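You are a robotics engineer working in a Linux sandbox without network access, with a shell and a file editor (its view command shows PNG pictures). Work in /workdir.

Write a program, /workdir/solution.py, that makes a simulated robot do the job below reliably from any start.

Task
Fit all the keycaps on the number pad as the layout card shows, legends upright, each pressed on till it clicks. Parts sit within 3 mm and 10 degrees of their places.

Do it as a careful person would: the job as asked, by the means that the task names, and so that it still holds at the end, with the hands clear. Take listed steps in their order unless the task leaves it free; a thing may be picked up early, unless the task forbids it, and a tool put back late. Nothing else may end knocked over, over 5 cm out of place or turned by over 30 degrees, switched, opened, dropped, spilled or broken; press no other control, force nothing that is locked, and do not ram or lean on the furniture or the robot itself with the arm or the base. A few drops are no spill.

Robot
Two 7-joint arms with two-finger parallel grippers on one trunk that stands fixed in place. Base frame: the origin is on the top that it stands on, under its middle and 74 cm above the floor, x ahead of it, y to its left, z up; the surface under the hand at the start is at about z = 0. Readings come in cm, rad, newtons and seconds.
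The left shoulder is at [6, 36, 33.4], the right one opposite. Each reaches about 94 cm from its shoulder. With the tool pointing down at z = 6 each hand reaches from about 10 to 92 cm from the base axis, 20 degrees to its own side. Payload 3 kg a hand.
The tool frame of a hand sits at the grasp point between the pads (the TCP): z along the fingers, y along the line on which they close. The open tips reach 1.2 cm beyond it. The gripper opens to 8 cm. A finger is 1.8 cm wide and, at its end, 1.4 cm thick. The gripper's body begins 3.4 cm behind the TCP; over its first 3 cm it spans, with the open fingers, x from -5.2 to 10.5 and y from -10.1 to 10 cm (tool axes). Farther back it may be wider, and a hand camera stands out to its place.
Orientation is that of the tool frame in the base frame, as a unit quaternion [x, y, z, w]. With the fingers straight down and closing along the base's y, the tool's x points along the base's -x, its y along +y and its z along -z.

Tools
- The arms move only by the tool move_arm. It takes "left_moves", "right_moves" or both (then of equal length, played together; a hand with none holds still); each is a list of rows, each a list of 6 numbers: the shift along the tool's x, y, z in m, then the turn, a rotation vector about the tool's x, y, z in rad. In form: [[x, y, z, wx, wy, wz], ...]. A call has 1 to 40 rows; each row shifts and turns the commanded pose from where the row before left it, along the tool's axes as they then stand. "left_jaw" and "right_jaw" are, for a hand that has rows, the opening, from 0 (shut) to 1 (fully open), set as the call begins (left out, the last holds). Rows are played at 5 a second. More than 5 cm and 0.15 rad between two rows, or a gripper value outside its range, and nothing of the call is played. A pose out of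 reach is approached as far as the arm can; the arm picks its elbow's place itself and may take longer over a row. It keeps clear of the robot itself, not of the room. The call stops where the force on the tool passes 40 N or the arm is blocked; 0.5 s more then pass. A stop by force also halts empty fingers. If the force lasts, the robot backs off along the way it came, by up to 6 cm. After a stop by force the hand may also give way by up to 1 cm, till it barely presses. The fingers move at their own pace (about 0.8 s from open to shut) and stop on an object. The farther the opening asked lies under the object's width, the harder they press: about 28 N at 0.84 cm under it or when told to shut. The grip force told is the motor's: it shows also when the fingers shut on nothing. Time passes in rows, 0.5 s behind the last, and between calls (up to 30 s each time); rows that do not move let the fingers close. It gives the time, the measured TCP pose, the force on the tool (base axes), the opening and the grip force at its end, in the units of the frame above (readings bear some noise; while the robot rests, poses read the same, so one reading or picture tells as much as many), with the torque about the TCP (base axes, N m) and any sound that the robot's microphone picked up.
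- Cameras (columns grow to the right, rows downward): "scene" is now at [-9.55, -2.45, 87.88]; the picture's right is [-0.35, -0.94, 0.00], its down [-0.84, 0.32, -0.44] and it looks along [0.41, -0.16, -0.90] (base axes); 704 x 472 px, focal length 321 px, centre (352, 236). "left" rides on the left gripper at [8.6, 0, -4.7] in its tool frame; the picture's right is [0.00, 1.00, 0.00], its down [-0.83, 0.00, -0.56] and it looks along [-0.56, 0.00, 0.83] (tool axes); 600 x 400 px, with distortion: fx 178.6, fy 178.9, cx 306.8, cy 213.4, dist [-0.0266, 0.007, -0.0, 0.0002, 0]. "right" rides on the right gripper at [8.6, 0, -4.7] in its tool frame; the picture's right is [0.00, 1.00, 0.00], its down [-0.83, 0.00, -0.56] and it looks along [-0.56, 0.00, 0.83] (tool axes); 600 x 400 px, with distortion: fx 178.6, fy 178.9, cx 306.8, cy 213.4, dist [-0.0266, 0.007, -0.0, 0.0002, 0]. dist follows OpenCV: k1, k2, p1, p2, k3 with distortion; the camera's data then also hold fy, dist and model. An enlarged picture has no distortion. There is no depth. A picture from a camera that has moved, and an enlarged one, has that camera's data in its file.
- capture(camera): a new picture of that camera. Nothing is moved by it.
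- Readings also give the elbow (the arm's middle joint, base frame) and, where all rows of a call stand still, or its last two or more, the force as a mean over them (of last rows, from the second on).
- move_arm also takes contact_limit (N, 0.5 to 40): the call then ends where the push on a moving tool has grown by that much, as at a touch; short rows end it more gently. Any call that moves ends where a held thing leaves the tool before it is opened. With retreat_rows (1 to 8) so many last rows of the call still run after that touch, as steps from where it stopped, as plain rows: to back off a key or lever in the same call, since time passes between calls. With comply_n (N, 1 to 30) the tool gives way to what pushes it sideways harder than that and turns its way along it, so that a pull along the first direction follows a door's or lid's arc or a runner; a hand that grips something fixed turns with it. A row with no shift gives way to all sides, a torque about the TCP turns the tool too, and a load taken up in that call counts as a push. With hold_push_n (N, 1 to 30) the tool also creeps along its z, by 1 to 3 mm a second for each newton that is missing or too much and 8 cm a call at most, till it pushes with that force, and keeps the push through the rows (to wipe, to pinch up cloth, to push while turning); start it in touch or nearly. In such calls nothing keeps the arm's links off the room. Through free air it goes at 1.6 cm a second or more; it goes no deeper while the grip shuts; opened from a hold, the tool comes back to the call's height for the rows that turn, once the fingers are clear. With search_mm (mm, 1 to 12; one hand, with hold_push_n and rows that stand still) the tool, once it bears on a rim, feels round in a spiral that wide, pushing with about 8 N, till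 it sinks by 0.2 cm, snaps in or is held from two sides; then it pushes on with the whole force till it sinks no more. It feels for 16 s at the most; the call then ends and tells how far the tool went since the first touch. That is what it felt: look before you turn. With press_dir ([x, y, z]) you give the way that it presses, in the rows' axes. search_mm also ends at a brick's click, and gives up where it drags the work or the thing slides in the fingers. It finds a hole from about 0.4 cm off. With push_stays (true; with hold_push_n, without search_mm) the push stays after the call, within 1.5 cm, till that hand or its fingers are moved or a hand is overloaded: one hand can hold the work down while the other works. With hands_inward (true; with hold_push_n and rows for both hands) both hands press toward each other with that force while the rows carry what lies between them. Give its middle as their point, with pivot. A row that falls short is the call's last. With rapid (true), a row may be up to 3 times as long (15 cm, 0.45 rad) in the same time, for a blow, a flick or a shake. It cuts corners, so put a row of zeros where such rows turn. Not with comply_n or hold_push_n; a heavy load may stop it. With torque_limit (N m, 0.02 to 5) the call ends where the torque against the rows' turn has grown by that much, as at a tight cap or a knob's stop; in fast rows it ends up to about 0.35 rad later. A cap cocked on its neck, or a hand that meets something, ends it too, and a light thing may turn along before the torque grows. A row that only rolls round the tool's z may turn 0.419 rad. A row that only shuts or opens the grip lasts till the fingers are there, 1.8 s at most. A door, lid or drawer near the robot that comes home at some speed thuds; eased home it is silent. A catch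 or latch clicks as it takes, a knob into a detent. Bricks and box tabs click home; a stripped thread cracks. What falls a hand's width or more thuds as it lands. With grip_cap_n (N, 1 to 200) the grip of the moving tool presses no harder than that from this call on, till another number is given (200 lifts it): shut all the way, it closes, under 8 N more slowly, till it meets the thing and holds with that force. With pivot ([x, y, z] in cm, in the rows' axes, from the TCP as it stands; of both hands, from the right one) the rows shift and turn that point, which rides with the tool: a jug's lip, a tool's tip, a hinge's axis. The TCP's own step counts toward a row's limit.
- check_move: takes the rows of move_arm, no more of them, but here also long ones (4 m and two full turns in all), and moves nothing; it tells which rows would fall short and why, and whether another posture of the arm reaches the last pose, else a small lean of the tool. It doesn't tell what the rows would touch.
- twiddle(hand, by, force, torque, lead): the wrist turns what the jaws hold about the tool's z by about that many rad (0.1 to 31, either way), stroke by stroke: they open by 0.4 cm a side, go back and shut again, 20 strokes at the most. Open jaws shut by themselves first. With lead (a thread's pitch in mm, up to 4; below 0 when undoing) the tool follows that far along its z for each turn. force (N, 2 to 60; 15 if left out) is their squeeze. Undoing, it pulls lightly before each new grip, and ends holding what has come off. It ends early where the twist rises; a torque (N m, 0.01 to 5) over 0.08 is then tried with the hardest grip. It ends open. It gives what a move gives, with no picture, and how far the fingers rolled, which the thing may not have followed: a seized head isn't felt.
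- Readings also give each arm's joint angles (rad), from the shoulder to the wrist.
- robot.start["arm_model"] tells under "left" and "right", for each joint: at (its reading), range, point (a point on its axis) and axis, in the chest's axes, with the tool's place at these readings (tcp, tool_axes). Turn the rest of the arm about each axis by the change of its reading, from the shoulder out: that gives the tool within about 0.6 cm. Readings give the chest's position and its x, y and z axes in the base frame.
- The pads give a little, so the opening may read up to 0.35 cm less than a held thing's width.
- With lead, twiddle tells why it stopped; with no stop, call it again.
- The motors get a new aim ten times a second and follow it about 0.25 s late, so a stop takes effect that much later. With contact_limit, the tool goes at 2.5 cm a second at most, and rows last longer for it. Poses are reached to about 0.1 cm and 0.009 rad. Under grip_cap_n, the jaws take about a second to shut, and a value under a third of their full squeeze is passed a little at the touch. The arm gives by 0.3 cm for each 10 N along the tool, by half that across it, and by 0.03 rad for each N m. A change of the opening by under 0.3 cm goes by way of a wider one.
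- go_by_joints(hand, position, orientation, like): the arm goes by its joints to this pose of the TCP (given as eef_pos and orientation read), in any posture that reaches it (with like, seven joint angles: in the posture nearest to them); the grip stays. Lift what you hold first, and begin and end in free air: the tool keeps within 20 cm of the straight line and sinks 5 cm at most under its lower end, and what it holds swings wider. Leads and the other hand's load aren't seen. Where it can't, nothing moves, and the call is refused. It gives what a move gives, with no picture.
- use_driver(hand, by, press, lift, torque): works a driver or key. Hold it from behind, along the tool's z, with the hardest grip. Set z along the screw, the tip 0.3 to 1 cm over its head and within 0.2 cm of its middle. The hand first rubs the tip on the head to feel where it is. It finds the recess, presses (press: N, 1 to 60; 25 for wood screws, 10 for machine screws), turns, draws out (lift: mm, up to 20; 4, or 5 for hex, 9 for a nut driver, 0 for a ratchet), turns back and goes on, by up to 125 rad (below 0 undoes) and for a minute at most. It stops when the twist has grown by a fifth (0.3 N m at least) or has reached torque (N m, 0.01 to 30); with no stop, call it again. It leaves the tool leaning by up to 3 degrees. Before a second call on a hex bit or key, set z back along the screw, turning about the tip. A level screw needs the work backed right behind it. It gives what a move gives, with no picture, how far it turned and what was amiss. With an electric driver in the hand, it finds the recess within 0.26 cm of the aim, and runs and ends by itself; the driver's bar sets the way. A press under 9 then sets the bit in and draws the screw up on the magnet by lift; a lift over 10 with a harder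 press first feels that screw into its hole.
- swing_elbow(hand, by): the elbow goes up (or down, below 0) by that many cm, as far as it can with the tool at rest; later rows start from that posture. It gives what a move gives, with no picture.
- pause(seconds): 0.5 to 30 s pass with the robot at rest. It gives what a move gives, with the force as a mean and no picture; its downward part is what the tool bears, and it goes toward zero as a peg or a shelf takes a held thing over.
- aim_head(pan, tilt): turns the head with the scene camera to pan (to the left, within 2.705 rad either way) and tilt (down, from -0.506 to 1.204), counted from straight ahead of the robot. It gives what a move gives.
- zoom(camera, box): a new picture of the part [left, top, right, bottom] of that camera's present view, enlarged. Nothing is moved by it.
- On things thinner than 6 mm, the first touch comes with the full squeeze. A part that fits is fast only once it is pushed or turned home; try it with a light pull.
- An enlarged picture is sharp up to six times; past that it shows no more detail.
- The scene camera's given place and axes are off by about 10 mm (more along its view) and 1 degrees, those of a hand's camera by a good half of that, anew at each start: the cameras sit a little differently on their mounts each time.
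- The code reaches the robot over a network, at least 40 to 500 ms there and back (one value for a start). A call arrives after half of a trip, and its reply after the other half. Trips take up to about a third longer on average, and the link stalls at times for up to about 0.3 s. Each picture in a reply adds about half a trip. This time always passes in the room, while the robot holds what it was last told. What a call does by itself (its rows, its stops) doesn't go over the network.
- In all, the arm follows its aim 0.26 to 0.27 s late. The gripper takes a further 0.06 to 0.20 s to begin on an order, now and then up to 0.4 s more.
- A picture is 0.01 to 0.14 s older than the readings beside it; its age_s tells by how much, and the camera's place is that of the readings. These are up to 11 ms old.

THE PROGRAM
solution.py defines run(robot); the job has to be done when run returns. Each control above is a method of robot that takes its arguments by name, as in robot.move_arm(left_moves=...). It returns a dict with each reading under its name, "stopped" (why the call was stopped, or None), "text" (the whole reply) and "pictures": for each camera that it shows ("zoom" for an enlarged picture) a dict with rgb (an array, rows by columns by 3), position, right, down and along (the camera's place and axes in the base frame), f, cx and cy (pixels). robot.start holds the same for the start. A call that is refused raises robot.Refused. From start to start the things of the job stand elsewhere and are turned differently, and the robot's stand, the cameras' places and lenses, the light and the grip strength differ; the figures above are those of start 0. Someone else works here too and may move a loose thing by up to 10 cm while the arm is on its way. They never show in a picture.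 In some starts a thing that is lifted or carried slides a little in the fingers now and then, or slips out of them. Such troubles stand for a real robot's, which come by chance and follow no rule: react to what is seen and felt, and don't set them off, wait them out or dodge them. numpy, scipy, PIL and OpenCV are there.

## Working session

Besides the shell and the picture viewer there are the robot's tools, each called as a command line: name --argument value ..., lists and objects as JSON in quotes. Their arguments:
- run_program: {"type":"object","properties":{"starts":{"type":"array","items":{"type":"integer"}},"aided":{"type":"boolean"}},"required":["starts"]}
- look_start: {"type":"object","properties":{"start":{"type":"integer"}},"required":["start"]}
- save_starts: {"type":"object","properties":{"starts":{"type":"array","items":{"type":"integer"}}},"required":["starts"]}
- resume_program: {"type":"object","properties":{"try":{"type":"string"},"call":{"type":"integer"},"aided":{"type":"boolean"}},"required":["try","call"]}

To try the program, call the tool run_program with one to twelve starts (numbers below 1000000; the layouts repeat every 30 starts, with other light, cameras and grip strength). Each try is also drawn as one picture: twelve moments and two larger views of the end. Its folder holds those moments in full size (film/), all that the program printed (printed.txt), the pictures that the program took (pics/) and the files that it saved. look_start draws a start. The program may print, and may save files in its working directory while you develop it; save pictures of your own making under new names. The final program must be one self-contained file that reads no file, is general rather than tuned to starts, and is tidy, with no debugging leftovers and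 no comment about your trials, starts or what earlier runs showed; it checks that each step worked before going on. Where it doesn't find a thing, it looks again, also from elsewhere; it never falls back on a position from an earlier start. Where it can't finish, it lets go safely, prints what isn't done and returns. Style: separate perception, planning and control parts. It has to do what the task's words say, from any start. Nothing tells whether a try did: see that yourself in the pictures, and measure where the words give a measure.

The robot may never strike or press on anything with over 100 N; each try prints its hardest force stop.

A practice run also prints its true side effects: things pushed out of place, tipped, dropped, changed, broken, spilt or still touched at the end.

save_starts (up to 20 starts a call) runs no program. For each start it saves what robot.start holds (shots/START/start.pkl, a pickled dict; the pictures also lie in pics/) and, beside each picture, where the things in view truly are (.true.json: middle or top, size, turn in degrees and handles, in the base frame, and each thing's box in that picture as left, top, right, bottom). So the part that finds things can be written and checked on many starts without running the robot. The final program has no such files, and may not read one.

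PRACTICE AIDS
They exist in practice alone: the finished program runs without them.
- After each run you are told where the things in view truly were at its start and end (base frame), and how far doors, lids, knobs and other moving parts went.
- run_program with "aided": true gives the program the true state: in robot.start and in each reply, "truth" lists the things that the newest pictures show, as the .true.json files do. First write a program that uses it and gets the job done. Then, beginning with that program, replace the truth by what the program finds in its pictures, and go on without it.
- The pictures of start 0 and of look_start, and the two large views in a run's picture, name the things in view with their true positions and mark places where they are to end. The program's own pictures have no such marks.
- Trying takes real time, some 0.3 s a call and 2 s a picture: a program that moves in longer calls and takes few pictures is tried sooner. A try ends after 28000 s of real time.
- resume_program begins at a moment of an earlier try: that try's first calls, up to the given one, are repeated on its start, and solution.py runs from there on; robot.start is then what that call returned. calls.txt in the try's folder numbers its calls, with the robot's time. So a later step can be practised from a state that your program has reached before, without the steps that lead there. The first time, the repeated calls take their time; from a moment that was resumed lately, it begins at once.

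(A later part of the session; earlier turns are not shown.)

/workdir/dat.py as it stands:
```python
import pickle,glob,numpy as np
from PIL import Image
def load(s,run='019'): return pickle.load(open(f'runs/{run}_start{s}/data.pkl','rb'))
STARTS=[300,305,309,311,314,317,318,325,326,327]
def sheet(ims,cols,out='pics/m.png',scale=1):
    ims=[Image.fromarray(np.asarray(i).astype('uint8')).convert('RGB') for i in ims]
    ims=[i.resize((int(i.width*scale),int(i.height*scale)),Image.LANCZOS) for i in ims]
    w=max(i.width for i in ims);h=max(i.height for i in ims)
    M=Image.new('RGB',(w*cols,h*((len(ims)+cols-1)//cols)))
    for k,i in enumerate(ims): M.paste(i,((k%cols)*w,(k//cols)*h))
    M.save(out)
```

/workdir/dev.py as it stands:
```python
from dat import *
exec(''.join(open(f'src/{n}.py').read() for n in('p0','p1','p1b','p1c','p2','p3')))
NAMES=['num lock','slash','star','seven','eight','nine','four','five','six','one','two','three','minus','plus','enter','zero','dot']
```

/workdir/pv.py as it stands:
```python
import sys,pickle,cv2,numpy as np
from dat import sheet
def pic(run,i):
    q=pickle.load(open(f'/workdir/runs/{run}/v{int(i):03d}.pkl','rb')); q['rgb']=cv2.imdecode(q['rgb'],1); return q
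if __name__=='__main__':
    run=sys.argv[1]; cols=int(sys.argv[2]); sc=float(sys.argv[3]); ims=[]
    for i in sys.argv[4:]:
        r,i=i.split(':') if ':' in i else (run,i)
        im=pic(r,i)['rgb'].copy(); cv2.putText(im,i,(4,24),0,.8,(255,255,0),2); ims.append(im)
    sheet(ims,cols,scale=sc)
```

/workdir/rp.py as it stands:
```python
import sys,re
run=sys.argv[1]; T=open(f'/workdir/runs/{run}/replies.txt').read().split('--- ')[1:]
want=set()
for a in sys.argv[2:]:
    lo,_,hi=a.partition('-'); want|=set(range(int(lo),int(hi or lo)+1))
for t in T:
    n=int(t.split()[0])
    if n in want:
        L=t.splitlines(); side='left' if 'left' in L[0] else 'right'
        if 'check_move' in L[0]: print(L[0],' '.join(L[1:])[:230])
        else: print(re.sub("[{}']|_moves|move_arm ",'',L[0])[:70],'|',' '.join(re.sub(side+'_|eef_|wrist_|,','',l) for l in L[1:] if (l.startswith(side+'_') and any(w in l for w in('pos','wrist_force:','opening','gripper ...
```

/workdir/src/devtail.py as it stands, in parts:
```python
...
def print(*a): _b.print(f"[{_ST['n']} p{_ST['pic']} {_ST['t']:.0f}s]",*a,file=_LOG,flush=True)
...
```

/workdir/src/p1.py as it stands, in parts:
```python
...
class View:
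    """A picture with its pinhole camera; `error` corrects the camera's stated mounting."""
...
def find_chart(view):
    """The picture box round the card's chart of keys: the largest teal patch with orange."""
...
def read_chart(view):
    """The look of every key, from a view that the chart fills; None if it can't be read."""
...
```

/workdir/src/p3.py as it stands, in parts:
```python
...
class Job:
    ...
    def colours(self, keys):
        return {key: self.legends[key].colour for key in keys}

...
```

run_program --starts '[14,17,9,24,27,5]' --aided true

```text
start 14: the program ran to its end; ended at 625 s after 356 calls; force stops 0; side effects: none; picture: runs/035_start14/film.png
truly, at the start (base frame, cm): number pad middle [27.8, 8.5, 1.1], turned -90.0 degrees; num lock keycap middle [18.2, 7.9, 0.6], turned 147.0 degrees; slash keycap middle [17.3, 33.9, 0.6], turned -18.0 degrees; star keycap middle [16.7, -10.6, 0.6], turned -21.0 degrees; minus keycap middle [12.5, 2.3, 0.6], turned -154.0 degrees; seven keycap middle [34.6, -13.4, 1.0], turned -173.0 degrees; eight keycap middle [4.2, 22.0, 0.6], turned 78.0 degrees; nine keycap middle [45.6, 34.1, 0.6], turned 55.0 degrees; plus keycap middle [13.9, -2.5, 0.6], turned 30.0 degrees; four keycap middle [30.2, -23.0, 0.6], turned -57.0 degrees; five keycap middle [30.8, 18.0, 1.0], turned -161.0 degrees; six keycap middle [40.3, 7.6, 0.6], turned 28.0 degrees; one keycap middle [28.1, 21.7, 1.0], turned 64.0 degrees; two keycap middle [38.0, 12.9, 0.6], turned -27.0 degrees; three keycap middle [28.2, 37.3, 0.6], turned 57.0 degrees; enter keycap middle [34.6, 30.2, 1.0], turned -172.0 degrees
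truly, at the end (base frame, cm): number pad middle [27.8, 8.5, 1.1], turned -90.0 degrees; num lock keycap middle [18.2, 7.9, 0.6], turned 147.0 degrees; slash keycap middle [17.3, 33.9, 0.6], turned -18.0 degrees; star keycap middle [16.7, -10.6, 0.6], turned -21.0 degrees; minus keycap middle [12.5, 2.3, 0.6], turned -154.0 degrees; seven keycap middle [34.6, -13.4, 1.0], turned -173.0 degrees; eight keycap middle [3.0, 25.3, 0.6], turned 125.0 degrees; nine keycap middle [45.6, 34.1, 0.6], turned 55.0 degrees; plus keycap middle [13.9, -2.5, 0.6], turned 30.0 degrees; four keycap middle [30.2, -23.0, 0.6], turned -57.0 degrees; five keycap middle [30.8, 18.0, 1.0], turned -161.0 degrees; six keycap middle [40.3, 7.6, 0.6], turned 28.0 degrees; one keycap middle [28.1, 21.7, 1.0], turned 64.0 degrees; two keycap middle [38.0, 12.9, 0.6], turned -27.0 degrees; three keycap middle [28.2, 37.3, 0.6], turned 57.0 degrees; enter keycap middle [34.6, 30.2, 1.0], turned -172.0 degrees
4 events; n 1; row 1, column 2; row 1, column 3; row 2, column 1; row 2, column 2; row 2, column 3; row 3, column 1; row 3, column 2; row 3, column 3; row 4, column 1; row 4, column 2; row 4, column 3; row 1, column 4; row 2, column 4; row 4, column 4; row 5, column 1; row 5, column 3
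[356 p52 625s] real 838

start 17: the program ran to its end; ended at 27 s after 20 calls; force stops 0; side effects: none; picture: runs/035_start17/film.png
truly, at the start (base frame, cm): number pad middle [27.8, 3.5, 1.1], turned -90.0 degrees; num lock keycap middle [17.8, 35.8, 0.6], turned 34.0 degrees; slash keycap middle [45.0, 30.2, 0.6], turned -85.0 degrees; star keycap middle [18.9, -24.5, 0.6], turned 11.0 degrees; minus keycap middle [38.2, 3.9, 0.6], turned -136.0 degrees; seven keycap middle [33.4, -17.5, 1.0], turned -173.0 degrees; nine keycap middle [42.9, 19.1, 0.6], turned 159.0 degrees; plus keycap middle [15.4, -3.4, 0.6], turned 14.0 degrees; six keycap middle [13.3, 7.1, 0.6], turned 58.0 degrees; one keycap middle [40.0, 13.0, 0.6], turned -169.0 degrees; two keycap middle [42.3, 2.7, 0.6], turned -13.0 degrees; three keycap middle [36.5, 24.7, 1.0], turned 77.0 degrees; enter keycap middle [26.3, 18.9, 1.0], turned -96.0 degrees; zero keycap middle [23.3, -12.6, 1.0], turned -86.0 degrees; dot keycap middle [33.5, 34.1, 0.6], turned -9.0 degrees; layout card middle [56.3, 5.9, 13.3], turned -92.0 degrees
truly, at the end (base frame, cm): number pad middle [27.8, 3.5, 1.1], turned -90.0 degrees; num lock keycap middle [17.8, 35.8, 0.6], turned 34.0 degrees; slash keycap middle [45.0, 30.2, 0.6], turned -85.0 degrees; star keycap middle [18.9, -24.5, 0.6], turned 11.0 degrees; minus keycap middle [38.2, 3.9, 0.6], turned -136.0 degrees; seven keycap middle [33.4, -17.5, 1.0], turned -173.0 degrees; nine keycap middle [42.9, 19.1, 0.6], turned 159.0 degrees; plus keycap middle [15.4, -3.4, 0.6], turned 14.0 degrees; five keycap middle [22.9, 13.1, 1.0], turned -114.0 degrees; six keycap middle [13.3, 7.1, 0.6], turned 58.0 degrees; one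 keycap middle [40.0, 13.0, 0.6], turned -169.0 degrees; two keycap middle [42.3, 2.7, 0.6], turned -13.0 degrees; three keycap middle [36.5, 24.7, 1.0], turned 77.0 degrees; enter keycap middle [26.3, 18.9, 1.0], turned -96.0 degrees; zero keycap middle [23.3, -12.6, 1.0], turned -86.0 degrees; dot keycap middle [33.5, 34.1, 0.6], turned -9.0 degrees
1 events; olumn 1; row 1, column 2; row 1, column 3; row 2, column 1; row 2, column 2; row 2, column 3; row 3, column 1; row 3, column 2; row 3, column 3; row 4, column 1; row 4, column 2; row 4, column 3; row 1, column 4; row 2, column 4; row 4, column 4; row 5, column 1; row 5, column 3
[20 p8 26s] real 28

start 9: the program ran to its end; ended at 519 s after 295 calls; force stops 0; side effects: none; picture: runs/035_start9/film.png
truly, at the start (base frame, cm): number pad middle [27.8, 3.5, 1.1], turned -90.0 degrees; num lock keycap middle [37.2, 25.0, 1.0], turned 177.0 degrees; slash keycap middle [19.5, -1.4, 0.6], turned -85.0 degrees; star keycap middle [12.0, -25.5, 0.6], turned 123.0 degrees; minus keycap middle [12.7, -2.0, 0.6], turned -138.0 degrees; seven keycap middle [34.6, -18.4, 1.0], turned -173.0 degrees; eight keycap middle [36.5, -14.1, 1.0], turned -136.0 degrees; nine keycap middle [42.6, 11.5, 0.6], turned 56.0 degrees; plus keycap middle [7.4, -7.3, 0.6], turned -138.0 degrees; four keycap middle [16.2, -11.6, 0.6], turned -63.0 degrees; five keycap middle [37.8, 9.2, 0.6], turned 66.0 degrees; six keycap middle [23.2, 19.8, 1.0], turned 39.0 degrees; one keycap middle [28.9, 31.8, 0.6], turned 166.0 degrees; two keycap middle [44.2, -16.3, 0.6], turned 12.0 degrees; three keycap middle [3.8, 24.8, 0.6], turned 99.0 degrees; enter keycap middle [17.0, 5.1, 0.6], turned 167.0 degrees
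truly, at the end (base frame, cm): number pad middle [27.8, 3.5, 1.1], turned -90.0 degrees; num lock keycap middle [37.2, 25.0, 1.0], turned 177.0 degrees; slash keycap middle [19.5, -1.4, 0.6], turned -85.0 degrees; star keycap middle [31.2, 2.5, 2.8], turned -90.0 degrees; minus keycap middle [12.7, -2.0, 0.6], turned -138.0 degrees; seven keycap middle [34.6, -18.4, 1.0], turned -173.0 degrees; eight keycap middle [36.5, -14.1, 1.0], turned -136.0 degrees; nine keycap middle [42.6, 11.5, 0.6], turned 56.0 degrees; plus keycap middle [7.4, -7.3, 0.6], turned -138.0 degrees; four keycap middle [16.2, -11.6, 0.6], turned -63.0 degrees; five keycap middle [37.8, 9.2, 0.6], turned 66.0 degrees; six keycap middle [23.2, 19.8, 1.0], turned 39.0 degrees; one keycap middle [28.9, 31.8, 0.6], turned 166.0 degrees; two keycap middle [44.2, -16.3, 0.6], turned 12.0 degrees; three keycap middle [3.8, 24.8, 0.6], turned 99.0 degrees; enter keycap middle [17.0, 5.1, 0.6], turned 167.0 degrees
3 events; s in row 1, column 1; row 1, column 2; row 2, column 1; row 2, column 2; row 2, column 3; row 3, column 1; row 3, column 2; row 3, column 3; row 4, column 1; row 4, column 2; row 4, column 3; row 1, column 4; row 2, column 4; row 4, column 4; row 5, column 1; row 5, column 3
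[295 p58 519s] real 628

start 24: the program ran to its end; ended at 1828 s after 1460 calls; force stops 0; side effects: none; picture: runs/035_start24/film.png
truly, at the start (base frame, cm): number pad middle [27.8, 3.5, 1.1], turned -90.0 degrees; num lock keycap middle [27.8, 19.5, 1.0], turned -116.0 degrees; slash keycap middle [41.5, 16.7, 0.6], turned 93.0 degrees; star keycap middle [30.4, -30.2, 0.6], turned -79.0 degrees; minus keycap middle [22.2, -7.9, 1.0], turned -15.0 degrees; seven keycap middle [34.6, -18.4, 1.0], turned -173.0 degrees; eight keycap middle [42.7, 2.1, 0.6], turned -15.0 degrees; nine keycap middle [21.5, 20.4, 1.0], turned 80.0 degrees; plus keycap middle [12.0, -15.4, 0.6], turned 67.0 degrees; four keycap middle [37.9, 1.0, 0.6], turned 80.0 degrees; five keycap middle [13.5, -3.1, 0.6], turned 91.0 degrees; one keycap middle [11.4, 13.5, 0.6], turned -139.0 degrees; two keycap middle [42.8, -16.1, 0.6], turned -43.0 degrees; three keycap middle [42.2, 28.2, 0.6], turned 71.0 degrees; enter keycap middle [9.1, 25.1, 0.6], turned 88.0 degrees; zero keycap middle [24.5, -13.4, 1.0], turned -87.0 degrees
truly, at the end (base frame, cm): number pad middle [27.8, 3.5, 1.1], turned -90.0 degrees; num lock keycap middle [27.8, 19.5, 1.0], turned -116.0 degrees; slash keycap middle [41.5, 16.7, 0.6], turned 93.0 degrees; star keycap middle [30.4, -30.2, 0.6], turned -79.0 degrees; minus keycap middle [22.2, -7.9, 1.0], turned -15.0 degrees; seven keycap middle [34.6, -18.4, 1.0], turned -173.0 degrees; eight keycap middle [42.7, 2.1, 0.6], turned -15.0 degrees; nine keycap middle [21.5, 20.4, 1.0], turned 80.0 degrees; plus keycap middle [12.0, -15.4, 0.6], turned 67.0 degrees; five keycap middle [13.5, -3.1, 0.6], turned 91.0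 degrees; six keycap middle [39.1, 22.2, 0.6], turned 166.0 degrees; one keycap middle [11.4, 13.5, 0.6], turned -139.0 degrees; two keycap middle [42.8, -16.1, 0.6], turned -43.0 degrees; three keycap middle [42.2, 28.2, 0.6], turned 71.0 degrees; enter keycap middle [24.5, 0.6, 2.8], turned -90.0 degrees; zero keycap middle [24.5, -13.4, 1.0], turned -87.0 degrees
317 events; n row 1, column 1; row 1, column 2; row 1, column 3; row 2, column 1; row 2, column 2; row 2, column 3; row 3, column 1; row 3, column 2; row 3, column 3; row 4, column 1; row 4, column 2; row 4, column 3; row 1, column 4; row 2, column 4; row 5, column 1; row 5, column 3
[1460 p55 1828s] real 2008

start 27: the program ran to its end; ended at 233 s after 180 calls; force stops 0; side effects: none; picture: runs/035_start27/film.png
truly, at the start (base frame, cm): number pad middle [27.8, -6.5, 1.1], turned -90.0 degrees; num lock keycap middle [40.5, 19.7, 0.6], turned 27.0 degrees; slash keycap middle [33.8, 8.2, 1.0], turned 79.0 degrees; star keycap middle [39.3, -10.2, 0.6], turned -88.0 degrees; minus keycap middle [8.4, -19.2, 0.6], turned 165.0 degrees; seven keycap middle [34.6, -28.4, 1.0], turned -173.0 degrees; eight keycap middle [16.9, 4.9, 0.6], turned -56.0 degrees; nine keycap middle [17.9, -16.6, 0.6], turned 79.0 degrees; plus keycap middle [27.6, -39.2, 0.6], turned -61.0 degrees; four keycap middle [7.8, -24.9, 0.6], turned -94.0 degrees; five keycap middle [18.7, -7.2, 0.6], turned -122.0 degrees; six keycap middle [31.1, 16.0, 1.0], turned -2.0 degrees; one keycap middle [36.3, -5.8, 0.6], turned 107.0 degrees; two keycap middle [36.4, -1.6, 0.6], turned 166.0 degrees; three keycap middle [42.4, 4.4, 0.6], turned 43.0 degrees; enter keycap middle [5.9, 7.2, 0.6], turned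 -54.0 degrees
truly, at the end (base frame, cm): number pad middle [27.8, -6.5, 1.1], turned -90.0 degrees; num lock keycap middle [40.5, 19.7, 0.6], turned 27.0 degrees; slash keycap middle [33.8, 8.2, 1.0], turned 79.0 degrees; star keycap middle [39.3, -10.2, 0.6], turned -88.0 degrees; minus keycap middle [8.4, -19.2, 0.6], turned 165.0 degrees; seven keycap middle [34.6, -28.4, 1.0], turned -173.0 degrees; eight keycap middle [16.9, 4.9, 0.6], turned -56.0 degrees; nine keycap middle [17.9, -16.6, 0.6], turned 79.0 degrees; plus keycap middle [27.6, -39.2, 0.6], turned -61.0 degrees; four keycap middle [27.4, -3.6, 2.8], turned -92.0 degrees; five keycap middle [18.7, -7.2, 0.6], turned -122.0 degrees; six keycap middle [31.1, 16.0, 1.0], turned -2.0 degrees; one keycap middle [36.3, -5.8, 0.6], turned 107.0 degrees; two keycap middle [36.4, -1.6, 0.6], turned 166.0 degrees; three keycap middle [42.4, 4.4, 0.6], turned 43.0 degrees; enter keycap middle [5.9, 7.2, 0.6], turned -54.0 degrees
0 events; s in row 1, column 1; row 1, column 2; row 1, column 3; row 2, column 1; row 2, column 2; row 2, column 3; row 3, column 2; row 3, column 3; row 4, column 1; row 4, column 2; row 4, column 3; row 1, column 4; row 2, column 4; row 4, column 4; row 5, column 1; row 5, column 3
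[180 p51 233s] real 267

start 5: the program ran to its end; ended at 316 s after 214 calls; force stops 0; side effects: none; picture: runs/035_start5/film.png
truly, at the start (base frame, cm): number pad middle [37.0, 6.6, 1.1], turned 87.0 degrees; num lock keycap middle [43.2, 28.0, 0.6], turned -14.0 degrees; slash keycap middle [29.9, 14.9, 0.6], turned -125.0 degrees; star keycap middle [25.5, -25.7, 0.6], turned -77.0 degrees; minus keycap middle [36.2, -4.8, 1.0], turned -100.0 degrees; seven keycap middle [34.6, -13.4, 1.0], turned -173.0 degrees; eight keycap middle [14.4, -19.6, 0.6], turned 68.0 degrees; nine keycap middle [16.1, 15.0, 0.6], turned -178.0 degrees; plus keycap middle [24.7, -1.7, 1.0], turned -2.0 degrees; four keycap middle [17.2, -15.4, 0.6], turned -32.0 degrees; five keycap middle [25.2, 12.2, 0.6], turned -31.0 degrees; six keycap middle [13.3, 26.0, 0.6], turned -36.0 degrees; one keycap middle [30.2, 26.3, 1.0], turned -126.0 degrees; two keycap middle [21.4, 6.0, 0.6], turned 171.0 degrees; three keycap middle [9.2, 14.2, 0.6], turned 31.0 degrees; enter keycap middle [29.4, 21.8, 1.0], turned -62.0 degrees
truly, at the end (base frame, cm): number pad middle [37.0, 6.6, 1.1], turned 87.0 degrees; num lock keycap middle [43.2, 28.0, 0.6], turned -14.0 degrees; slash keycap middle [29.9, 14.9, 0.6], turned -125.0 degrees; star keycap middle [25.5, -25.7, 0.6], turned -77.0 degrees; minus keycap middle [36.2, -4.8, 1.0], turned -100.0 degrees; seven keycap middle [34.6, -13.4, 1.0], turned -173.0 degrees; eight keycap middle [14.4, -19.6, 0.6], turned 68.0 degrees; nine keycap middle [16.1, 15.0, 0.6], turned -178.0 degrees; plus keycap middle [24.7, -1.7, 1.0], turned -2.0 degrees; four keycap middle [17.2, -15.4, 0.6], turned -32.0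 degrees; five keycap middle [25.2, 12.2, 0.6], turned -31.0 degrees; six keycap middle [37.5, 7.5, 2.8], turned 87.0 degrees; one keycap middle [30.2, 26.3, 1.0], turned -126.0 degrees; two keycap middle [21.4, 6.0, 0.6], turned 171.0 degrees; three keycap middle [9.2, 14.2, 0.6], turned 31.0 degrees; enter keycap middle [29.4, 21.8, 1.0], turned -62.0 degrees
1 events; s in row 1, column 1; row 1, column 2; row 1, column 3; row 2, column 1; row 2, column 2; row 2, column 3; row 3, column 1; row 3, column 2; row 4, column 1; row 4, column 2; row 4, column 3; row 1, column 4; row 2, column 4; row 4, column 4; row 5, column 1; row 5, column 3
[214 p56 316s] real 369
```

```bash
cd /workdir; for s in 17 14; do echo == $s; cut -c1-190 runs/035_start$s/log.txt | grep -v refused | head -60; done
```

```text
== 17
[20 p8 26s] !! setback: the layout card could not be read
[20 p8 26s] Stopped because the layout card could not be read.
[20 p8 26s] Not done: the caps in row 1, column 1; row 1, column 2; row 1, column 3; row 2, column 1; row 2, column 2; row 2, column 3; row 3, column 1; row 3, column 2; row 3, column 3; row
[20 p8 26s] real 28
== 14
[25 p15 19s] survey Pad(x=28.199999999999992, y=7.200000000000685, yaw=-90) 17 trays 2 boards 2 tents [[[47.4, -13.3], [55.4, 28.4]], [[55.8, 38.7], [54.9, 73.7]]] areas []
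[25 p15 19s]   enter left
[49 p22 53s] calibrated 7 [0.168, -0.055, -1.191, 0.005, 0.012, -0.0, 0.0] 0.007 Pad(x=27.364107757369332, y=8.505281121320666, yaw=-90.09972410068808)
[49 p22 53s]   enter right
[79 p29 96s] calibrated 7 [0.032, -0.233, 1.694, -0.003, 0.005, -0.003, -0.0] 0.0067 Pad(x=27.370426652997992, y=8.507069432532473, yaw=-90.02272251572684)
[79 p29 96s] inspect [3.6, 22.3, 0.8] ['eight']
[100 p30 103s]   still missing []
[100 p30 103s] fetch right eight [4.1, 22.0, 0.6] 78 tilt 0 (150, 44, 2.38, -0.1, [-0.76, 0.0])
[100 p30 103s] fetch right eight [4.1, 22.0, 0.6] 78 tilt 0 (150, 46, 2.38, -0.1, [-0.76, 0.0])
[100 p30 103s] fetch right eight [4.1, 22.0, 0.6] 78 tilt 0 (150, 48, 2.38, -0.1, [-0.77, 0.0])
[100 p30 103s] fetch right eight [4.1, 22.0, 0.6] 78 tilt 0 (150, 50, 2.38, -0.1, [-0.77, 0.0])
[100 p30 103s] fetch right eight [4.1, 22.0, 0.6] 78 tilt 0 (150, 40, 2.38, -0.1, [-0.75, 0.0])
[100 p30 103s] fetch right eight [4.1, 22.0, 0.6] 78 tilt 0 (150, 52, 2.38, -0.1, [-0.78, 0.0])
[100 p30 103s] fetch right eight [4.1, 22.0, 0.6] 78 tilt 0 (150, 40, 2.38, -0.1, [-0.75, -1.0])
[100 p30 103s] fetch right eight [4.1, 22.0, 0.6] 78 tilt 0 (150, 54, 2.38, -0.1, [-0.78, 0.0])
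[100 p30 103s] fetch right eight [4.1, 22.0, 0.6] 78 tilt 0 (150, 44, 2.38, -0.1, [-0.76, -1.0])
[100 p30 103s] fetch right eight [4.1, 22.0, 0.6] 78 tilt 0 (150, 47, 2.38, -0.1, [-0.76, 1.0])
[100 p30 103s] fetch right eight [4.1, 22.0, 0.6] 78 tilt 0 (150, 47, 2.38, -0.1, [-0.76, -1.0])
[100 p30 103s] fetch right eight [4.1, 22.0, 0.6] 78 tilt 0 (150, 50, 2.38, -0.1, [-0.77, -1.0])
[100 p30 103s] fetch right eight [4.1, 22.0, 0.6] 78 tilt 0 (150, 50, 2.38, -0.1, [-0.77, 1.0])
[100 p30 103s] fetch right eight [4.1, 22.0, 0.6] 78 tilt 0 (150, 44, 2.38, -0.1, [-0.76, 1.0])
[100 p30 103s] fetch right eight [4.1, 22.0, 0.6] 78 tilt 0 (150, 53, 2.38, -0.1, [-0.78, 1.0])
[100 p30 103s] fetch right eight [4.1, 22.0, 0.6] 78 tilt 0 (150, 53, 2.38, -0.1, [-0.78, -1.0])
[100 p30 103s] fetch right eight [4.1, 22.0, 0.6] 78 tilt 0 (150, 56, 2.38, -0.03, [-0.79, 0.0])
[100 p30 103s] fetch right eight [4.1, 22.0, 0.6] 78 tilt 0 (135, 40, 2.45, -0.1, [-0.75, 0.0])
[103 p30 103s] fetch right eight [4.1, 22.0, 0.6] 78 tilt 0 (150, 40, 2.38, -0.1, [-0.75, -2.0])
[103 p30 103s] fetch right eight [4.1, 22.0, 0.6] 78 tilt 0 (135, 44, 2.45, -0.1, [-0.76, 0.0])
[104 p30 103s] fetch right eight [4.1, 22.0, 0.6] 78 tilt 0 (135, 46, 2.45, -0.1, [-0.76, 0.0])
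[104 p30 103s] fetch right eight [4.1, 22.0, 0.6] 78 tilt 0 (150, 44, 2.38, -0.1, [-0.76, -2.0])
[104 p30 103s] fetch right eight [4.1, 22.0, 0.6] 78 tilt 0 (135, 48, 2.45, -0.1, [-0.77, 0.0])
[104 p30 103s] fetch right eight [4.1, 22.0, 0.6] 78 tilt 0 (150, 47, 2.38, -0.1, [-0.76, -2.0])
[104 p30 103s] fetch right eight [4.1, 22.0, 0.6] 78 tilt 0 (135, 50, 2.45, -0.1, [-0.77, 0.0])
[104 p30 103s] fetch right eight [4.1, 22.0, 0.6] 78 tilt 0 (150, 50, 2.38, -0.1, [-0.77, 2.0])
[104 p30 103s] fetch right eight [4.1, 22.0, 0.6] 78 tilt 0 (150, 50, 2.38, -0.1, [-0.77, -2.0])
[104 p30 103s] fetch right eight [4.1, 22.0, 0.6] 78 tilt 0 (150, 47, 2.38, -0.1, [-0.76, 2.0])
[104 p30 103s] fetch right eight [4.1, 22.0, 0.6] 78 tilt 0 (135, 52, 2.45, -0.1, [-0.78, 0.0])
[104 p30 103s] fetch right eight [4.1, 22.0, 0.6] 78 tilt 0 (150, 53, 2.38, -0.1, [-0.78, -2.0])
[104 p30 103s] fetch right eight [4.1, 22.0, 0.6] 78 tilt 0 (150, 53, 2.38, -0.1, [-0.78, 2.0])
[104 p30 103s] fetch right eight [4.1, 22.0, 0.6] 78 tilt 0 (135, 40, 2.45, -0.1, [-0.75, -1.0])
[107 p30 103s] fetch right eight [4.1, 22.0, 0.6] 78 tilt 0 (135, 54, 2.45, -0.1, [-0.78, 0.0])
[107 p30 103s] fetch right eight [4.1, 22.0, 0.6] 78 tilt 0 (135, 44, 2.45, -0.1, [-0.76, -1.0])
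[107 p30 103s] fetch right eight [4.1, 22.0, 0.6] 78 tilt 0 (135, 44, 2.45, -0.1, [-0.76, 1.0])
[110 p30 103s] fetch right eight [4.1, 22.0, 0.6] 78 tilt 0 (135, 47, 2.45, -0.1, [-0.76, -1.0])
[110 p30 103s] fetch right eight [4.1, 22.0, 0.6] 78 tilt 0 (135, 47, 2.45, -0.1, [-0.76, 1.0])
[111 p30 103s] fetch right eight [4.1, 22.0, 0.6] 78 tilt 0 (165, 44, 2.15, -0.1, [-0.76, 2.0])
[111 p30 103s] fetch right eight [4.1, 22.0, 0.6] 78 tilt 0 (135, 50, 2.45, -0.1, [-0.77, -1.0])
[111 p30 103s] fetch right eight [4.1, 22.0, 0.6] 78 tilt 0 (135, 50, 2.45, -0.1, [-0.77, 1.0])
[111 p30 103s] fetch right eight [4.1, 22.0, 0.6] 78 tilt 0 (135, 53, 2.45, -0.1, [-0.78, 1.0])
[111 p30 103s] fetch right eight [4.1, 22.0, 0.6] 78 tilt 0 (135, 53, 2.45, -0.1, [-0.78, -1.0])
[111 p30 103s] fetch right eight [4.1, 22.0, 0.6] 78 tilt 0 (135, 56, 2.45, -0.03, [-0.79, 0.0])
[111 p30 103s] fetch right eight [4.1, 22.0, 0.6] 78 tilt 0 (135, 40, 2.45, -0.1, [-0.75, -2.0])
[112 p30 103s] fetch right eight [4.1, 22.0, 0.6] 78 tilt 0 (135, 44, 2.45, -0.1, [-0.76, -2.0])
[112 p30 103s] fetch right eight [4.1, 22.0, 0.6] 78 tilt 0 (135, 47, 2.45, -0.1, [-0.76, -2.0])
[112 p30 103s] fetch right eight [4.1, 22.0, 0.6] 78 tilt 0 (135, 50, 2.45, -0.1, [-0.77, -2.0])
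[112 p30 103s] fetch right eight [4.1, 22.0, 0.6] 78 tilt 0 (135, 50, 2.45, -0.1, [-0.77, 2.0])
[112 p30 103s] fetch right eight [4.1, 22.0, 0.6] 78 tilt 0 (135, 40, 2.45, -0.1, [-0.75, 1.0])
[115 p30 103s] fetch right eight [4.1, 22.0, 0.6] 78 tilt 0 (135, 53, 2.45, -0.1, [-0.78, -2.0])
[115 p30 103s] fetch right eight [4.1, 22.0, 0.6] 78 tilt 0 (135, 53, 2.45, -0.1, [-0.78, 2.0])
[115 p30 103s] fetch right eight [4.1, 22.0, 0.6] 78 tilt 0 (120, 53, 2.38, -0.1, [-0.78, -2.0])
[116 p30 103s] fetch right eight [4.1, 22.0, 0.6] 78 tilt 0 (135, 47, 2.45, -0.1, [-0.76, 2.0])
```

```bash
cd /workdir; for s in 9 24; do echo == $s; cut -c1-170 runs/035_start$s/log.txt | grep -v refused | head -50; done; grep '!!' runs/035_start5/log.txt
```

```text
== 9
[31 p19 28s] survey Pad(x=26.999999999999993, y=4.0000000000006395, yaw=-90) 17 trays 2 boards 2 tents [[[48.5, -14.8], [48.5, 26.8]], [[53.0, 35.2], [51.4, 73.5]]] areas
[31 p19 28s]   enter left
[55 p26 73s] calibrated 7 [-0.827, 0.01, -0.578, -0.001, 0.007, -0.013, -0.0] 0.0063 Pad(x=27.355749503067226, y=3.5068486779547476, yaw=-89.98432950421545)
[55 p26 73s]   enter right
[84 p33 123s] calibrated 7 [-0.096, 0.18, -0.144, 0.007, -0.005, 0.011, -0.0] 0.0056 Pad(x=27.366736437589676, y=3.4979908854700352, yaw=-89.98974413481353)
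[84 p33 123s] inspect [16.3, -11.8, 0.8] ['four']
[87 p34 129s]   still missing []
[87 p34 129s] inspect [36.7, -14.0, 0.8] ['eight']
[90 p35 132s]   still missing []
[90 p35 132s] inspect [19.4, -1.6, 0.8] ['slash']
[93 p36 136s]   still missing []
[93 p36 136s] inspect [22.9, 19.6, 0.8] ['six']
[96 p37 139s]   still missing []
[96 p37 139s] inspect [12.5, -25.8, 0.8] ['star']
[99 p38 143s]   still missing []
[99 p38 143s] fetch right star [12.0, -25.6, 0.6] 123 tilt 0 (270, 54, 1.8, -0.1, [-0.78, 0.0])
[100 p38 143s] fetch right star [12.0, -25.6, 0.6] 123 tilt 0 (270, 56, 1.8, -0.03, [-0.79, 0.0])
[101 p38 143s] fetch right star [12.0, -25.6, 0.6] 123 tilt 0 (270, 52, 1.8, -0.1, [-0.78, 0.0])
[102 p38 143s] fetch right star [12.0, -25.6, 0.6] 123 tilt 0 (270, 50, 1.8, -0.1, [-0.77, -1.0])
[105 p39 155s]   sight [12.05, -25.58, 0.0] 122.7 ('err', [0.05, -0.08, -0.03], -0.3, 'tilt', 0)
[108 p39 160s] !! setback: the right arm fell short
[110 p39 163s]   enter right
[112 p39 168s] fetch right star [12.0, -25.6, 0.6] 123 tilt 0 (270, 53, 1.8, -0.1, [-0.78, -1.0])
[113 p39 168s] fetch right star [12.0, -25.6, 0.6] 123 tilt 0 (270, 54, 1.8, -0.1, [-0.66, 0.0])
[114 p39 168s] fetch right star [12.0, -25.6, 0.6] 123 tilt 0 (285, 54, 2.15, -0.1, [-0.78, 0.0])
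[117 p40 179s]   sight [12.03, -25.57, 0.0] 122.7 ('err', [0.03, -0.07, -0.03], -0.3, 'tilt', 0)
[120 p40 185s]     lower 5 False pinch 0.58 F [-0.1, -0.5, -0.9] 
[126 p40 194s]   held [-1.17, -0.0, 1.68] opening 1.51
[130 p40 202s]     lower 3 False pinch 0.72 F [0.8, 0.6, 0.0] 
[130 p40 202s]   release [13.84, -16.73, 0.06] tilt 4 off [-17.34, -19.28, -2.18] opening 1.51
[133 p40 207s]   enter right
[135 p40 212s] inspect [13.8, -16.8, 0.6] ['star']
[138 p41 215s]   still missing []
[138 p41 215s]   enter left
[146 p41 239s] seat left star [13.8, -16.8, 0.6] 142 tilt 0 (90, 15, 1.4, 0.17, [-0.7, 0.0])
[149 p42 242s]   sight [13.78, -16.68, 0.0] 141.9 ('err', [-0.02, 0.02, -0.03], -0.1, 'tilt', 0)
[152 p42 248s]     lower 5 False pinch 0.69 F [-0.5, 0.3, -0.2] 
[158 p42 256s]   held [-0.93, 0.0, 1.94] opening 1.37
[161 p43 261s]   track [-0.03, -0.06, -0.02] 11
[165 p43 269s]     lower 4 False pinch 3.13 F [-0.3, 0.0, 0.0] 
[165 p43 269s]   release [31.15, 2.51, 2.36] tilt 1 off [0.0, 0.03, 0.12] opening 1.37
[169 p44 273s]   shows True 0.98 [0.0, 0.0, 0.0] ('err', [-0.05, -0.01, -0.03], -0.0, 'tilt', 0)
[174 p44 284s]     lower 5 True pinch 3.09 F [-0.1, -0.7, 0.5] click
[176 p44 287s] inspect [37.4, 9.3, 0.8] ['five']
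[179 p45 291s]   still missing []
[179 p45 291s] inspect [44.2, -16.0, 0.8] ['two']
[182 p46 295s]   still missing []
[182 p46 295s] inspect [24.8, -13.5, 0.8] ['zero']
[185 p47 299s]   still missing []
[185 p47 299s] inspect [7.5, -7.7, 0.8] ['plus']
== 24
[31 p19 27s] survey Pad(x=25.199999999999996, y=2.4000000000006168, yaw=-90) 17 trays 2 boards 3 tents [[[50.1, -25.6], [43.6, 14.8]], [[51.0, 34.4], [51.1, 73.6]]] areas
[31 p19 27s]   enter left
[55 p26 69s] calibrated 7 [0.52, 0.034, 0.379, 0.006, -0.003, 0.001, -0.0] 0.009 Pad(x=27.359860037412307, y=3.4757239278454026, yaw=-89.89174376396548)
[55 p26 69s]   enter right
[84 p33 115s] calibrated 7 [-0.234, 0.035, 0.345, 0.004, 0.006, -0.003, 0.0] 0.0071 Pad(x=27.35694778089362, y=3.483722563230104, yaw=-90.0572053879814)
[84 p33 115s] inspect [13.2, -3.2, 0.8] ['five']
[87 p34 121s]   still missing []
[87 p34 121s] inspect [38.7, 22.1, 0.8] ['six']
[90 p35 125s]   still missing []
[90 p35 125s] inspect [37.6, 1.0, 0.8] ['four']
[93 p36 128s]   still missing []
[93 p36 128s] inspect [42.2, -16.2, 0.8] ['two']
[96 p37 131s]   still missing []
[96 p37 131s] inspect [42.2, 2.0, 0.8] ['eight']
[99 p38 134s]   still missing []
[99 p38 134s] inspect [41.1, 16.5, 0.8] ['slash']
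[102 p39 137s]   still missing []
[102 p39 137s] inspect [24.4, -13.6, 0.8] ['zero']
[105 p40 141s]   still missing []
[105 p40 141s] inspect [30.0, -30.4, 0.8] ['star']
[108 p41 144s]   still missing []
[108 p41 144s] inspect [11.2, 13.6, 0.8] ['one']
[111 p42 148s]   still missing []
[111 p42 148s] inspect [21.4, 20.5, 0.8] ['nine']
[114 p43 151s]   still missing []
[114 p43 151s] inspect [11.7, -15.5, 0.8] ['plus']
[117 p44 155s]   still missing []
[117 p44 155s] inspect [41.8, 28.1, 0.8] ['three']
[120 p45 160s]   still missing []
[120 p45 160s] inspect [13.0, 1.4, 0.8] ['dot']
[123 p46 164s]   still missing []
[123 p46 164s] inspect [34.4, -18.6, 0.8] ['seven']
[126 p47 168s]   still missing []
[126 p47 168s] inspect [22.1, -8.0, 0.8] ['minus']
[129 p48 170s]   still missing []
[129 p48 170s] inspect [8.9, 25.3, 0.8] ['enter']
[132 p49 176s]   still missing []
[132 p49 176s]   enter left
[136 p49 185s] !! setback: the right hand could not be raised
[136 p49 185s]   enter right
[140 p49 188s] !! setback: the right hand could not be raised
[140 p49 188s]   enter left
[144 p49 196s] !! setback: the right hand could not be raised
[144 p49 196s]   enter right
[148 p49 199s] !! setback: the right hand could not be raised
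[148 p49 199s]   enter left
[152 p49 207s] !! setback: the right hand could not be raised
[152 p49 207s]   enter right
[156 p49 210s] !! setback: the right hand could not be raised
[156 p49 210s]   enter left
[106 p39 144s] !! setback: the right arm fell short
```

```bash
cd /workdir; python3 pv.py 035_start17 4 0.55 1 2 3 4 5 6 7 8; python3 rp.py 035_start24 130-136; f(){ awk '/\] fetch/{l=$0;next} /refused/{n++;next} {if(l){print "   (" n " refused) " l; l="";n=0} print}' $1 | cut -c1-170; }; f runs/035_start14/log.txt | tail -n +6 | grep -v "still missing \[\]"; echo;  f runs/035_start9/log.txt | tail -n 12
```

```text
130 check_move {'right_moves': 3} every row is in reach
131 right: 17 | pos: [8.35 16.31 10.12] force: [0.0 0.1 -0.3] opening: 2.17 gripper_force: 0.1
132 zoom camera: right, box: [153, 130, 291, 222] | 
133 right: 8 | pos: [8.44 16.18 23.95] force: [0.2 -0.2 -0.2] opening: 2.17 gripper_force: 0.0 right hand out of reach approached as far as the arm can: row 4 (row 4: the arm would meet the other arm; short by 2.2 cm and 0.0 rad)
134 right: 5 | pos: [8.43 16.18 23.96] force: [0.9 0.3 0.1] opening: 2.17 gripper_force: 0.2 right hand out of reach approached as far as the arm can: row 1 (row 1: the arm would meet the other arm; short by 3.5 cm and 0.0 rad)
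135 right: 5 | pos: [8.43 16.18 23.96] force: [0.4 0.1 0.9] opening: 2.17 gripper_force: 0.1 right hand out of reach approached as far as the arm can: row 1 (row 1: the arm would meet the other arm; short by 3.9 cm and 0.0 rad)
136 right: 6 | pos: [8.43 16.18 23.96] force: [-0.2 -0.2 -0.7] opening: 2.17 gripper_force: 0.1 right hand out of reach approached as far as the arm can: row 1 (row 1: the arm would meet the other arm; short by 4.0 cm and 0.0 rad)
[79 p29 96s] inspect [3.6, 22.3, 0.8] ['eight']
   (57 refused) [121 p30 103s] fetch right eight [4.1, 22.0, 0.6] 78 tilt 0 (120, 50, 2.38, -0.1, [-0.77, -2.0])
[122 p30 103s]   enter left
   (0 refused) [130 p30 147s] fetch left eight [4.1, 22.0, 0.6] 78 tilt 0 (210, 50, 2.38, -0.1, [-0.77, 0.0])
[133 p31 161s]   sight [4.12, 21.97, 0.0] 78.1 ('err', [-0.08, -0.03, -0.03], 0.1, 'tilt', 0)
[136 p31 166s]     lower 5 False pinch 0.61 F [-0.2, 0.2, 0.4] 
[138 p31 171s] !! setback: the fingers did not close on the cap as planned
[139 p31 173s]   enter left
[141 p31 177s] inspect [4.1, 22.0, 0.6] ['eight']
   (6 refused) [144 p32 180s] fetch left eight [3.4, 23.3, 0.6] 75 tilt 0 (210, 50, 2.38, -0.1, [-0.77, 0.0])
[147 p33 193s]   sight [3.42, 23.3, 0.0] 74.7 ('err', [-0.08, 0.0, -0.03], -0.3, 'tilt', 0)
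[151 p33 199s]     lower 5 False pinch 0.59 F [-0.2, -0.1, -1.0] 
[153 p33 204s] !! setback: the fingers did not close on the cap as planned
[154 p33 206s]   enter left
[156 p33 210s] inspect [3.4, 23.3, 0.6] ['eight']
   (15 refused) [164 p34 213s] fetch left eight [2.9, 25.3, 0.6] 125 tilt 0 (90, 50, 1.8, -0.1, [-0.77, -1.0])
[165 p34 213s]   enter right
   (22 refused) [180 p34 242s] fetch right eight [2.9, 25.3, 0.6] 125 tilt 0 (105, 52, 2.15, -0.1, [-0.65, 0.0])
[180 p34 242s]   enter left
   (8 refused) [191 p34 271s] fetch left eight [2.9, 25.3, 0.6] 125 tilt 0 (165, 47, 2.15, -0.1, [-0.76, 2.0])
[194 p35 281s]   sight [2.91, 25.27, 0.0] 125.0 ('err', [-0.09, -0.03, -0.03], -0.0, 'tilt', 0)
[197 p35 285s] !! setback: the left arm fell short
[199 p35 287s]   enter left
   (17 refused) [211 p35 291s] fetch left eight [2.9, 25.3, 0.6] 125 tilt 0 (120, 53, 2.38, -0.1, [-0.78, 2.0])
[211 p35 291s]   enter right
   (4 refused) [224 p35 317s] fetch right eight [2.9, 25.3, 0.6] 125 tilt 0 (120, 52, 2.38, -0.1, [-0.65, 0.0])
[226 p35 317s]   enter left
   (1 refused) [233 p35 342s] fetch left eight [2.9, 25.3, 0.6] 125 tilt 0 (120, 52, 2.38, -0.1, [-0.65, 0.0])
[233 p35 342s] inspect [38.1, 12.8, 0.8] ['two']
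[236 p36 350s] inspect [17.0, 34.3, 0.8] ['slash']
   (26 refused) [264 p37 358s] fetch left slash [17.3, 33.9, 0.6] -18 tilt 0 (60, 56, 2.38, -0.03, [-0.79, 0.0])
[265 p37 358s]   enter right
   (0 refused) [273 p37 387s] fetch right slash [17.3, 33.9, 0.6] -18 tilt 0 (345, 53, 2.15, 0.0, [-0.78, -1.0])
[276 p38 395s]   sight [17.35, 33.86, 0.0] -17.8 ('err', [0.05, -0.04, -0.03], 0.2, 'tilt', 0)
[279 p38 398s] !! setback: the right arm fell short
[280 p38 400s]   enter right
   (14 refused) [296 p38 406s] fetch right slash [17.3, 33.9, 0.6] -18 tilt 0 (15, 50, 2.15, 0.13, [-0.64, 0.0])
[297 p38 406s]   enter left
   (9 refused) [312 p38 431s] fetch left slash [17.3, 33.9, 0.6] -18 tilt 0 (45, 50, 2.45, 0.13, [-0.64, 0.0])
[313 p38 431s] inspect [40.4, 7.4, 0.8] ['six']
[316 p39 447s] inspect [30.9, 18.2, 0.8] ['five']
[319 p40 460s] inspect [30.1, -23.9, 0.8] ['four']
[322 p41 474s] inspect [16.3, -11.1, 0.8] ['star']
[325 p42 487s] inspect [24.5, -8.9, 0.8] ['zero']
[328 p43 500s] inspect [28.1, 37.7, 0.8] ['three']
[331 p44 515s] inspect [13.5, -2.8, 0.8] ['plus']
[334 p45 527s] inspect [12.0, 2.2, 0.8] ['minus']
[337 p46 536s] inspect [28.2, 22.0, 0.8] ['one']
[340 p47 547s] inspect [34.8, -14.1, 0.8] ['seven']
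[343 p48 559s] inspect [45.8, 34.4, 0.8] ['nine']
[346 p49 572s] inspect [34.8, 30.6, 0.8] ['enter']
[349 p50 582s] inspect [17.9, 7.8, 0.8] ['num lock']
[352 p51 595s] inspect [32.1, 35.9, 0.8] ['dot']
[356 p52 625s] Not done: the caps in row 1, column 1; row 1, column 2; row 1, column 3; row 2, column 1; row 2, column 2; row 2, column 3; row 3, column 1; row 3, column 
[356 p52 625s] real 838

[279 p53 461s] inspect [16.9, 4.8, 0.8] ['enter']
[282 p54 469s]   still missing []
[282 p54 469s] inspect [28.2, 31.4, 0.8] ['one']
[285 p55 480s]   still missing []
[285 p55 480s] inspect [34.9, -18.3, 0.8] ['seven']
[288 p56 493s]   still missing []
[288 p56 493s] inspect [36.6, 24.9, 0.8] ['num lock']
[291 p57 502s]   still missing []
[291 p57 502s] inspect [17.6, 10.5, 0.8] ['dot']
[294 p58 511s]   still missing []
[295 p58 519s] Not done: the caps in row 1, column 1; row 1, column 2; row 2, column 1; row 2, column 2; row 2, column 3; row 3, column 1; row 3, column 2; row 3, column 
[295 p58 519s] real 628
```

View /workdir/pics/m.png

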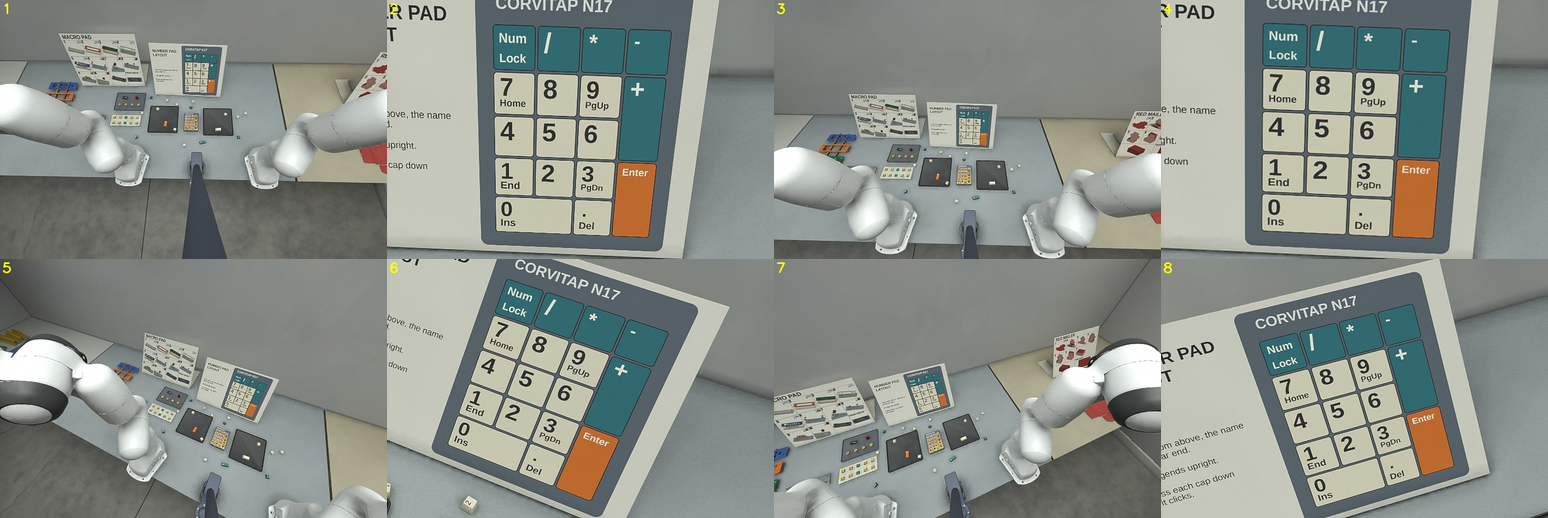

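```bash
cd /workdir; cat > v25.py <<'E'
from dev import *
from pv import pic
import glob
ims=[]
for run,i in [('035_start17',2),('035_start17',4),('035_start17',6),('030_start17',2),('030_start17',4),('030_start17',6)]:
    v=View(pic(run,i)); C=v.colours(); box=find_chart(v)
    t=v.tints; 
    print(run,i,v.f,box and np.round(box),read_chart(v) is not None)
    im=np.zeros_like(v.rgb); im[C['teal']]=(0,160,160); im[C['orange']]=(255,120,0); im[C['cream']]=(230,230,200); ims.append(im)
    if box: 
        x=int(box[0]+.2*(box[2]-box[0])); y=int(box[1]+.55*(box[3]-box[1])); print('   tile',np.median(t[y-20:y+20,x-20:x+20].reshape(-1,3),0).round(3))
sheet(ims,3,scale=.6)
E
python3 v25.py
```

```text
035_start17 2 1509.9 [160.   6. 550. 472.] False
   tile [ 0.019 -0.076  0.272]
035_start17 4 1748.3 [151.   3. 560. 473.] False
   tile [ 0.018 -0.065  0.279]
035_start17 6 1444.3 [166.  -3. 542. 480.] False
   tile [ 0.06  -0.11   0.158]
030_start17 2 1527.3 [158.   6. 552. 476.] False
   tile [ 0.018 -0.072  0.275]
030_start17 4 1748.3 [151.   4. 560. 474.] False
   tile [ 0.018 -0.064  0.281]
030_start17 6 1428.7 [168.  -2. 541. 477.] False
   tile [ 0.06  -0.108  0.161]
```

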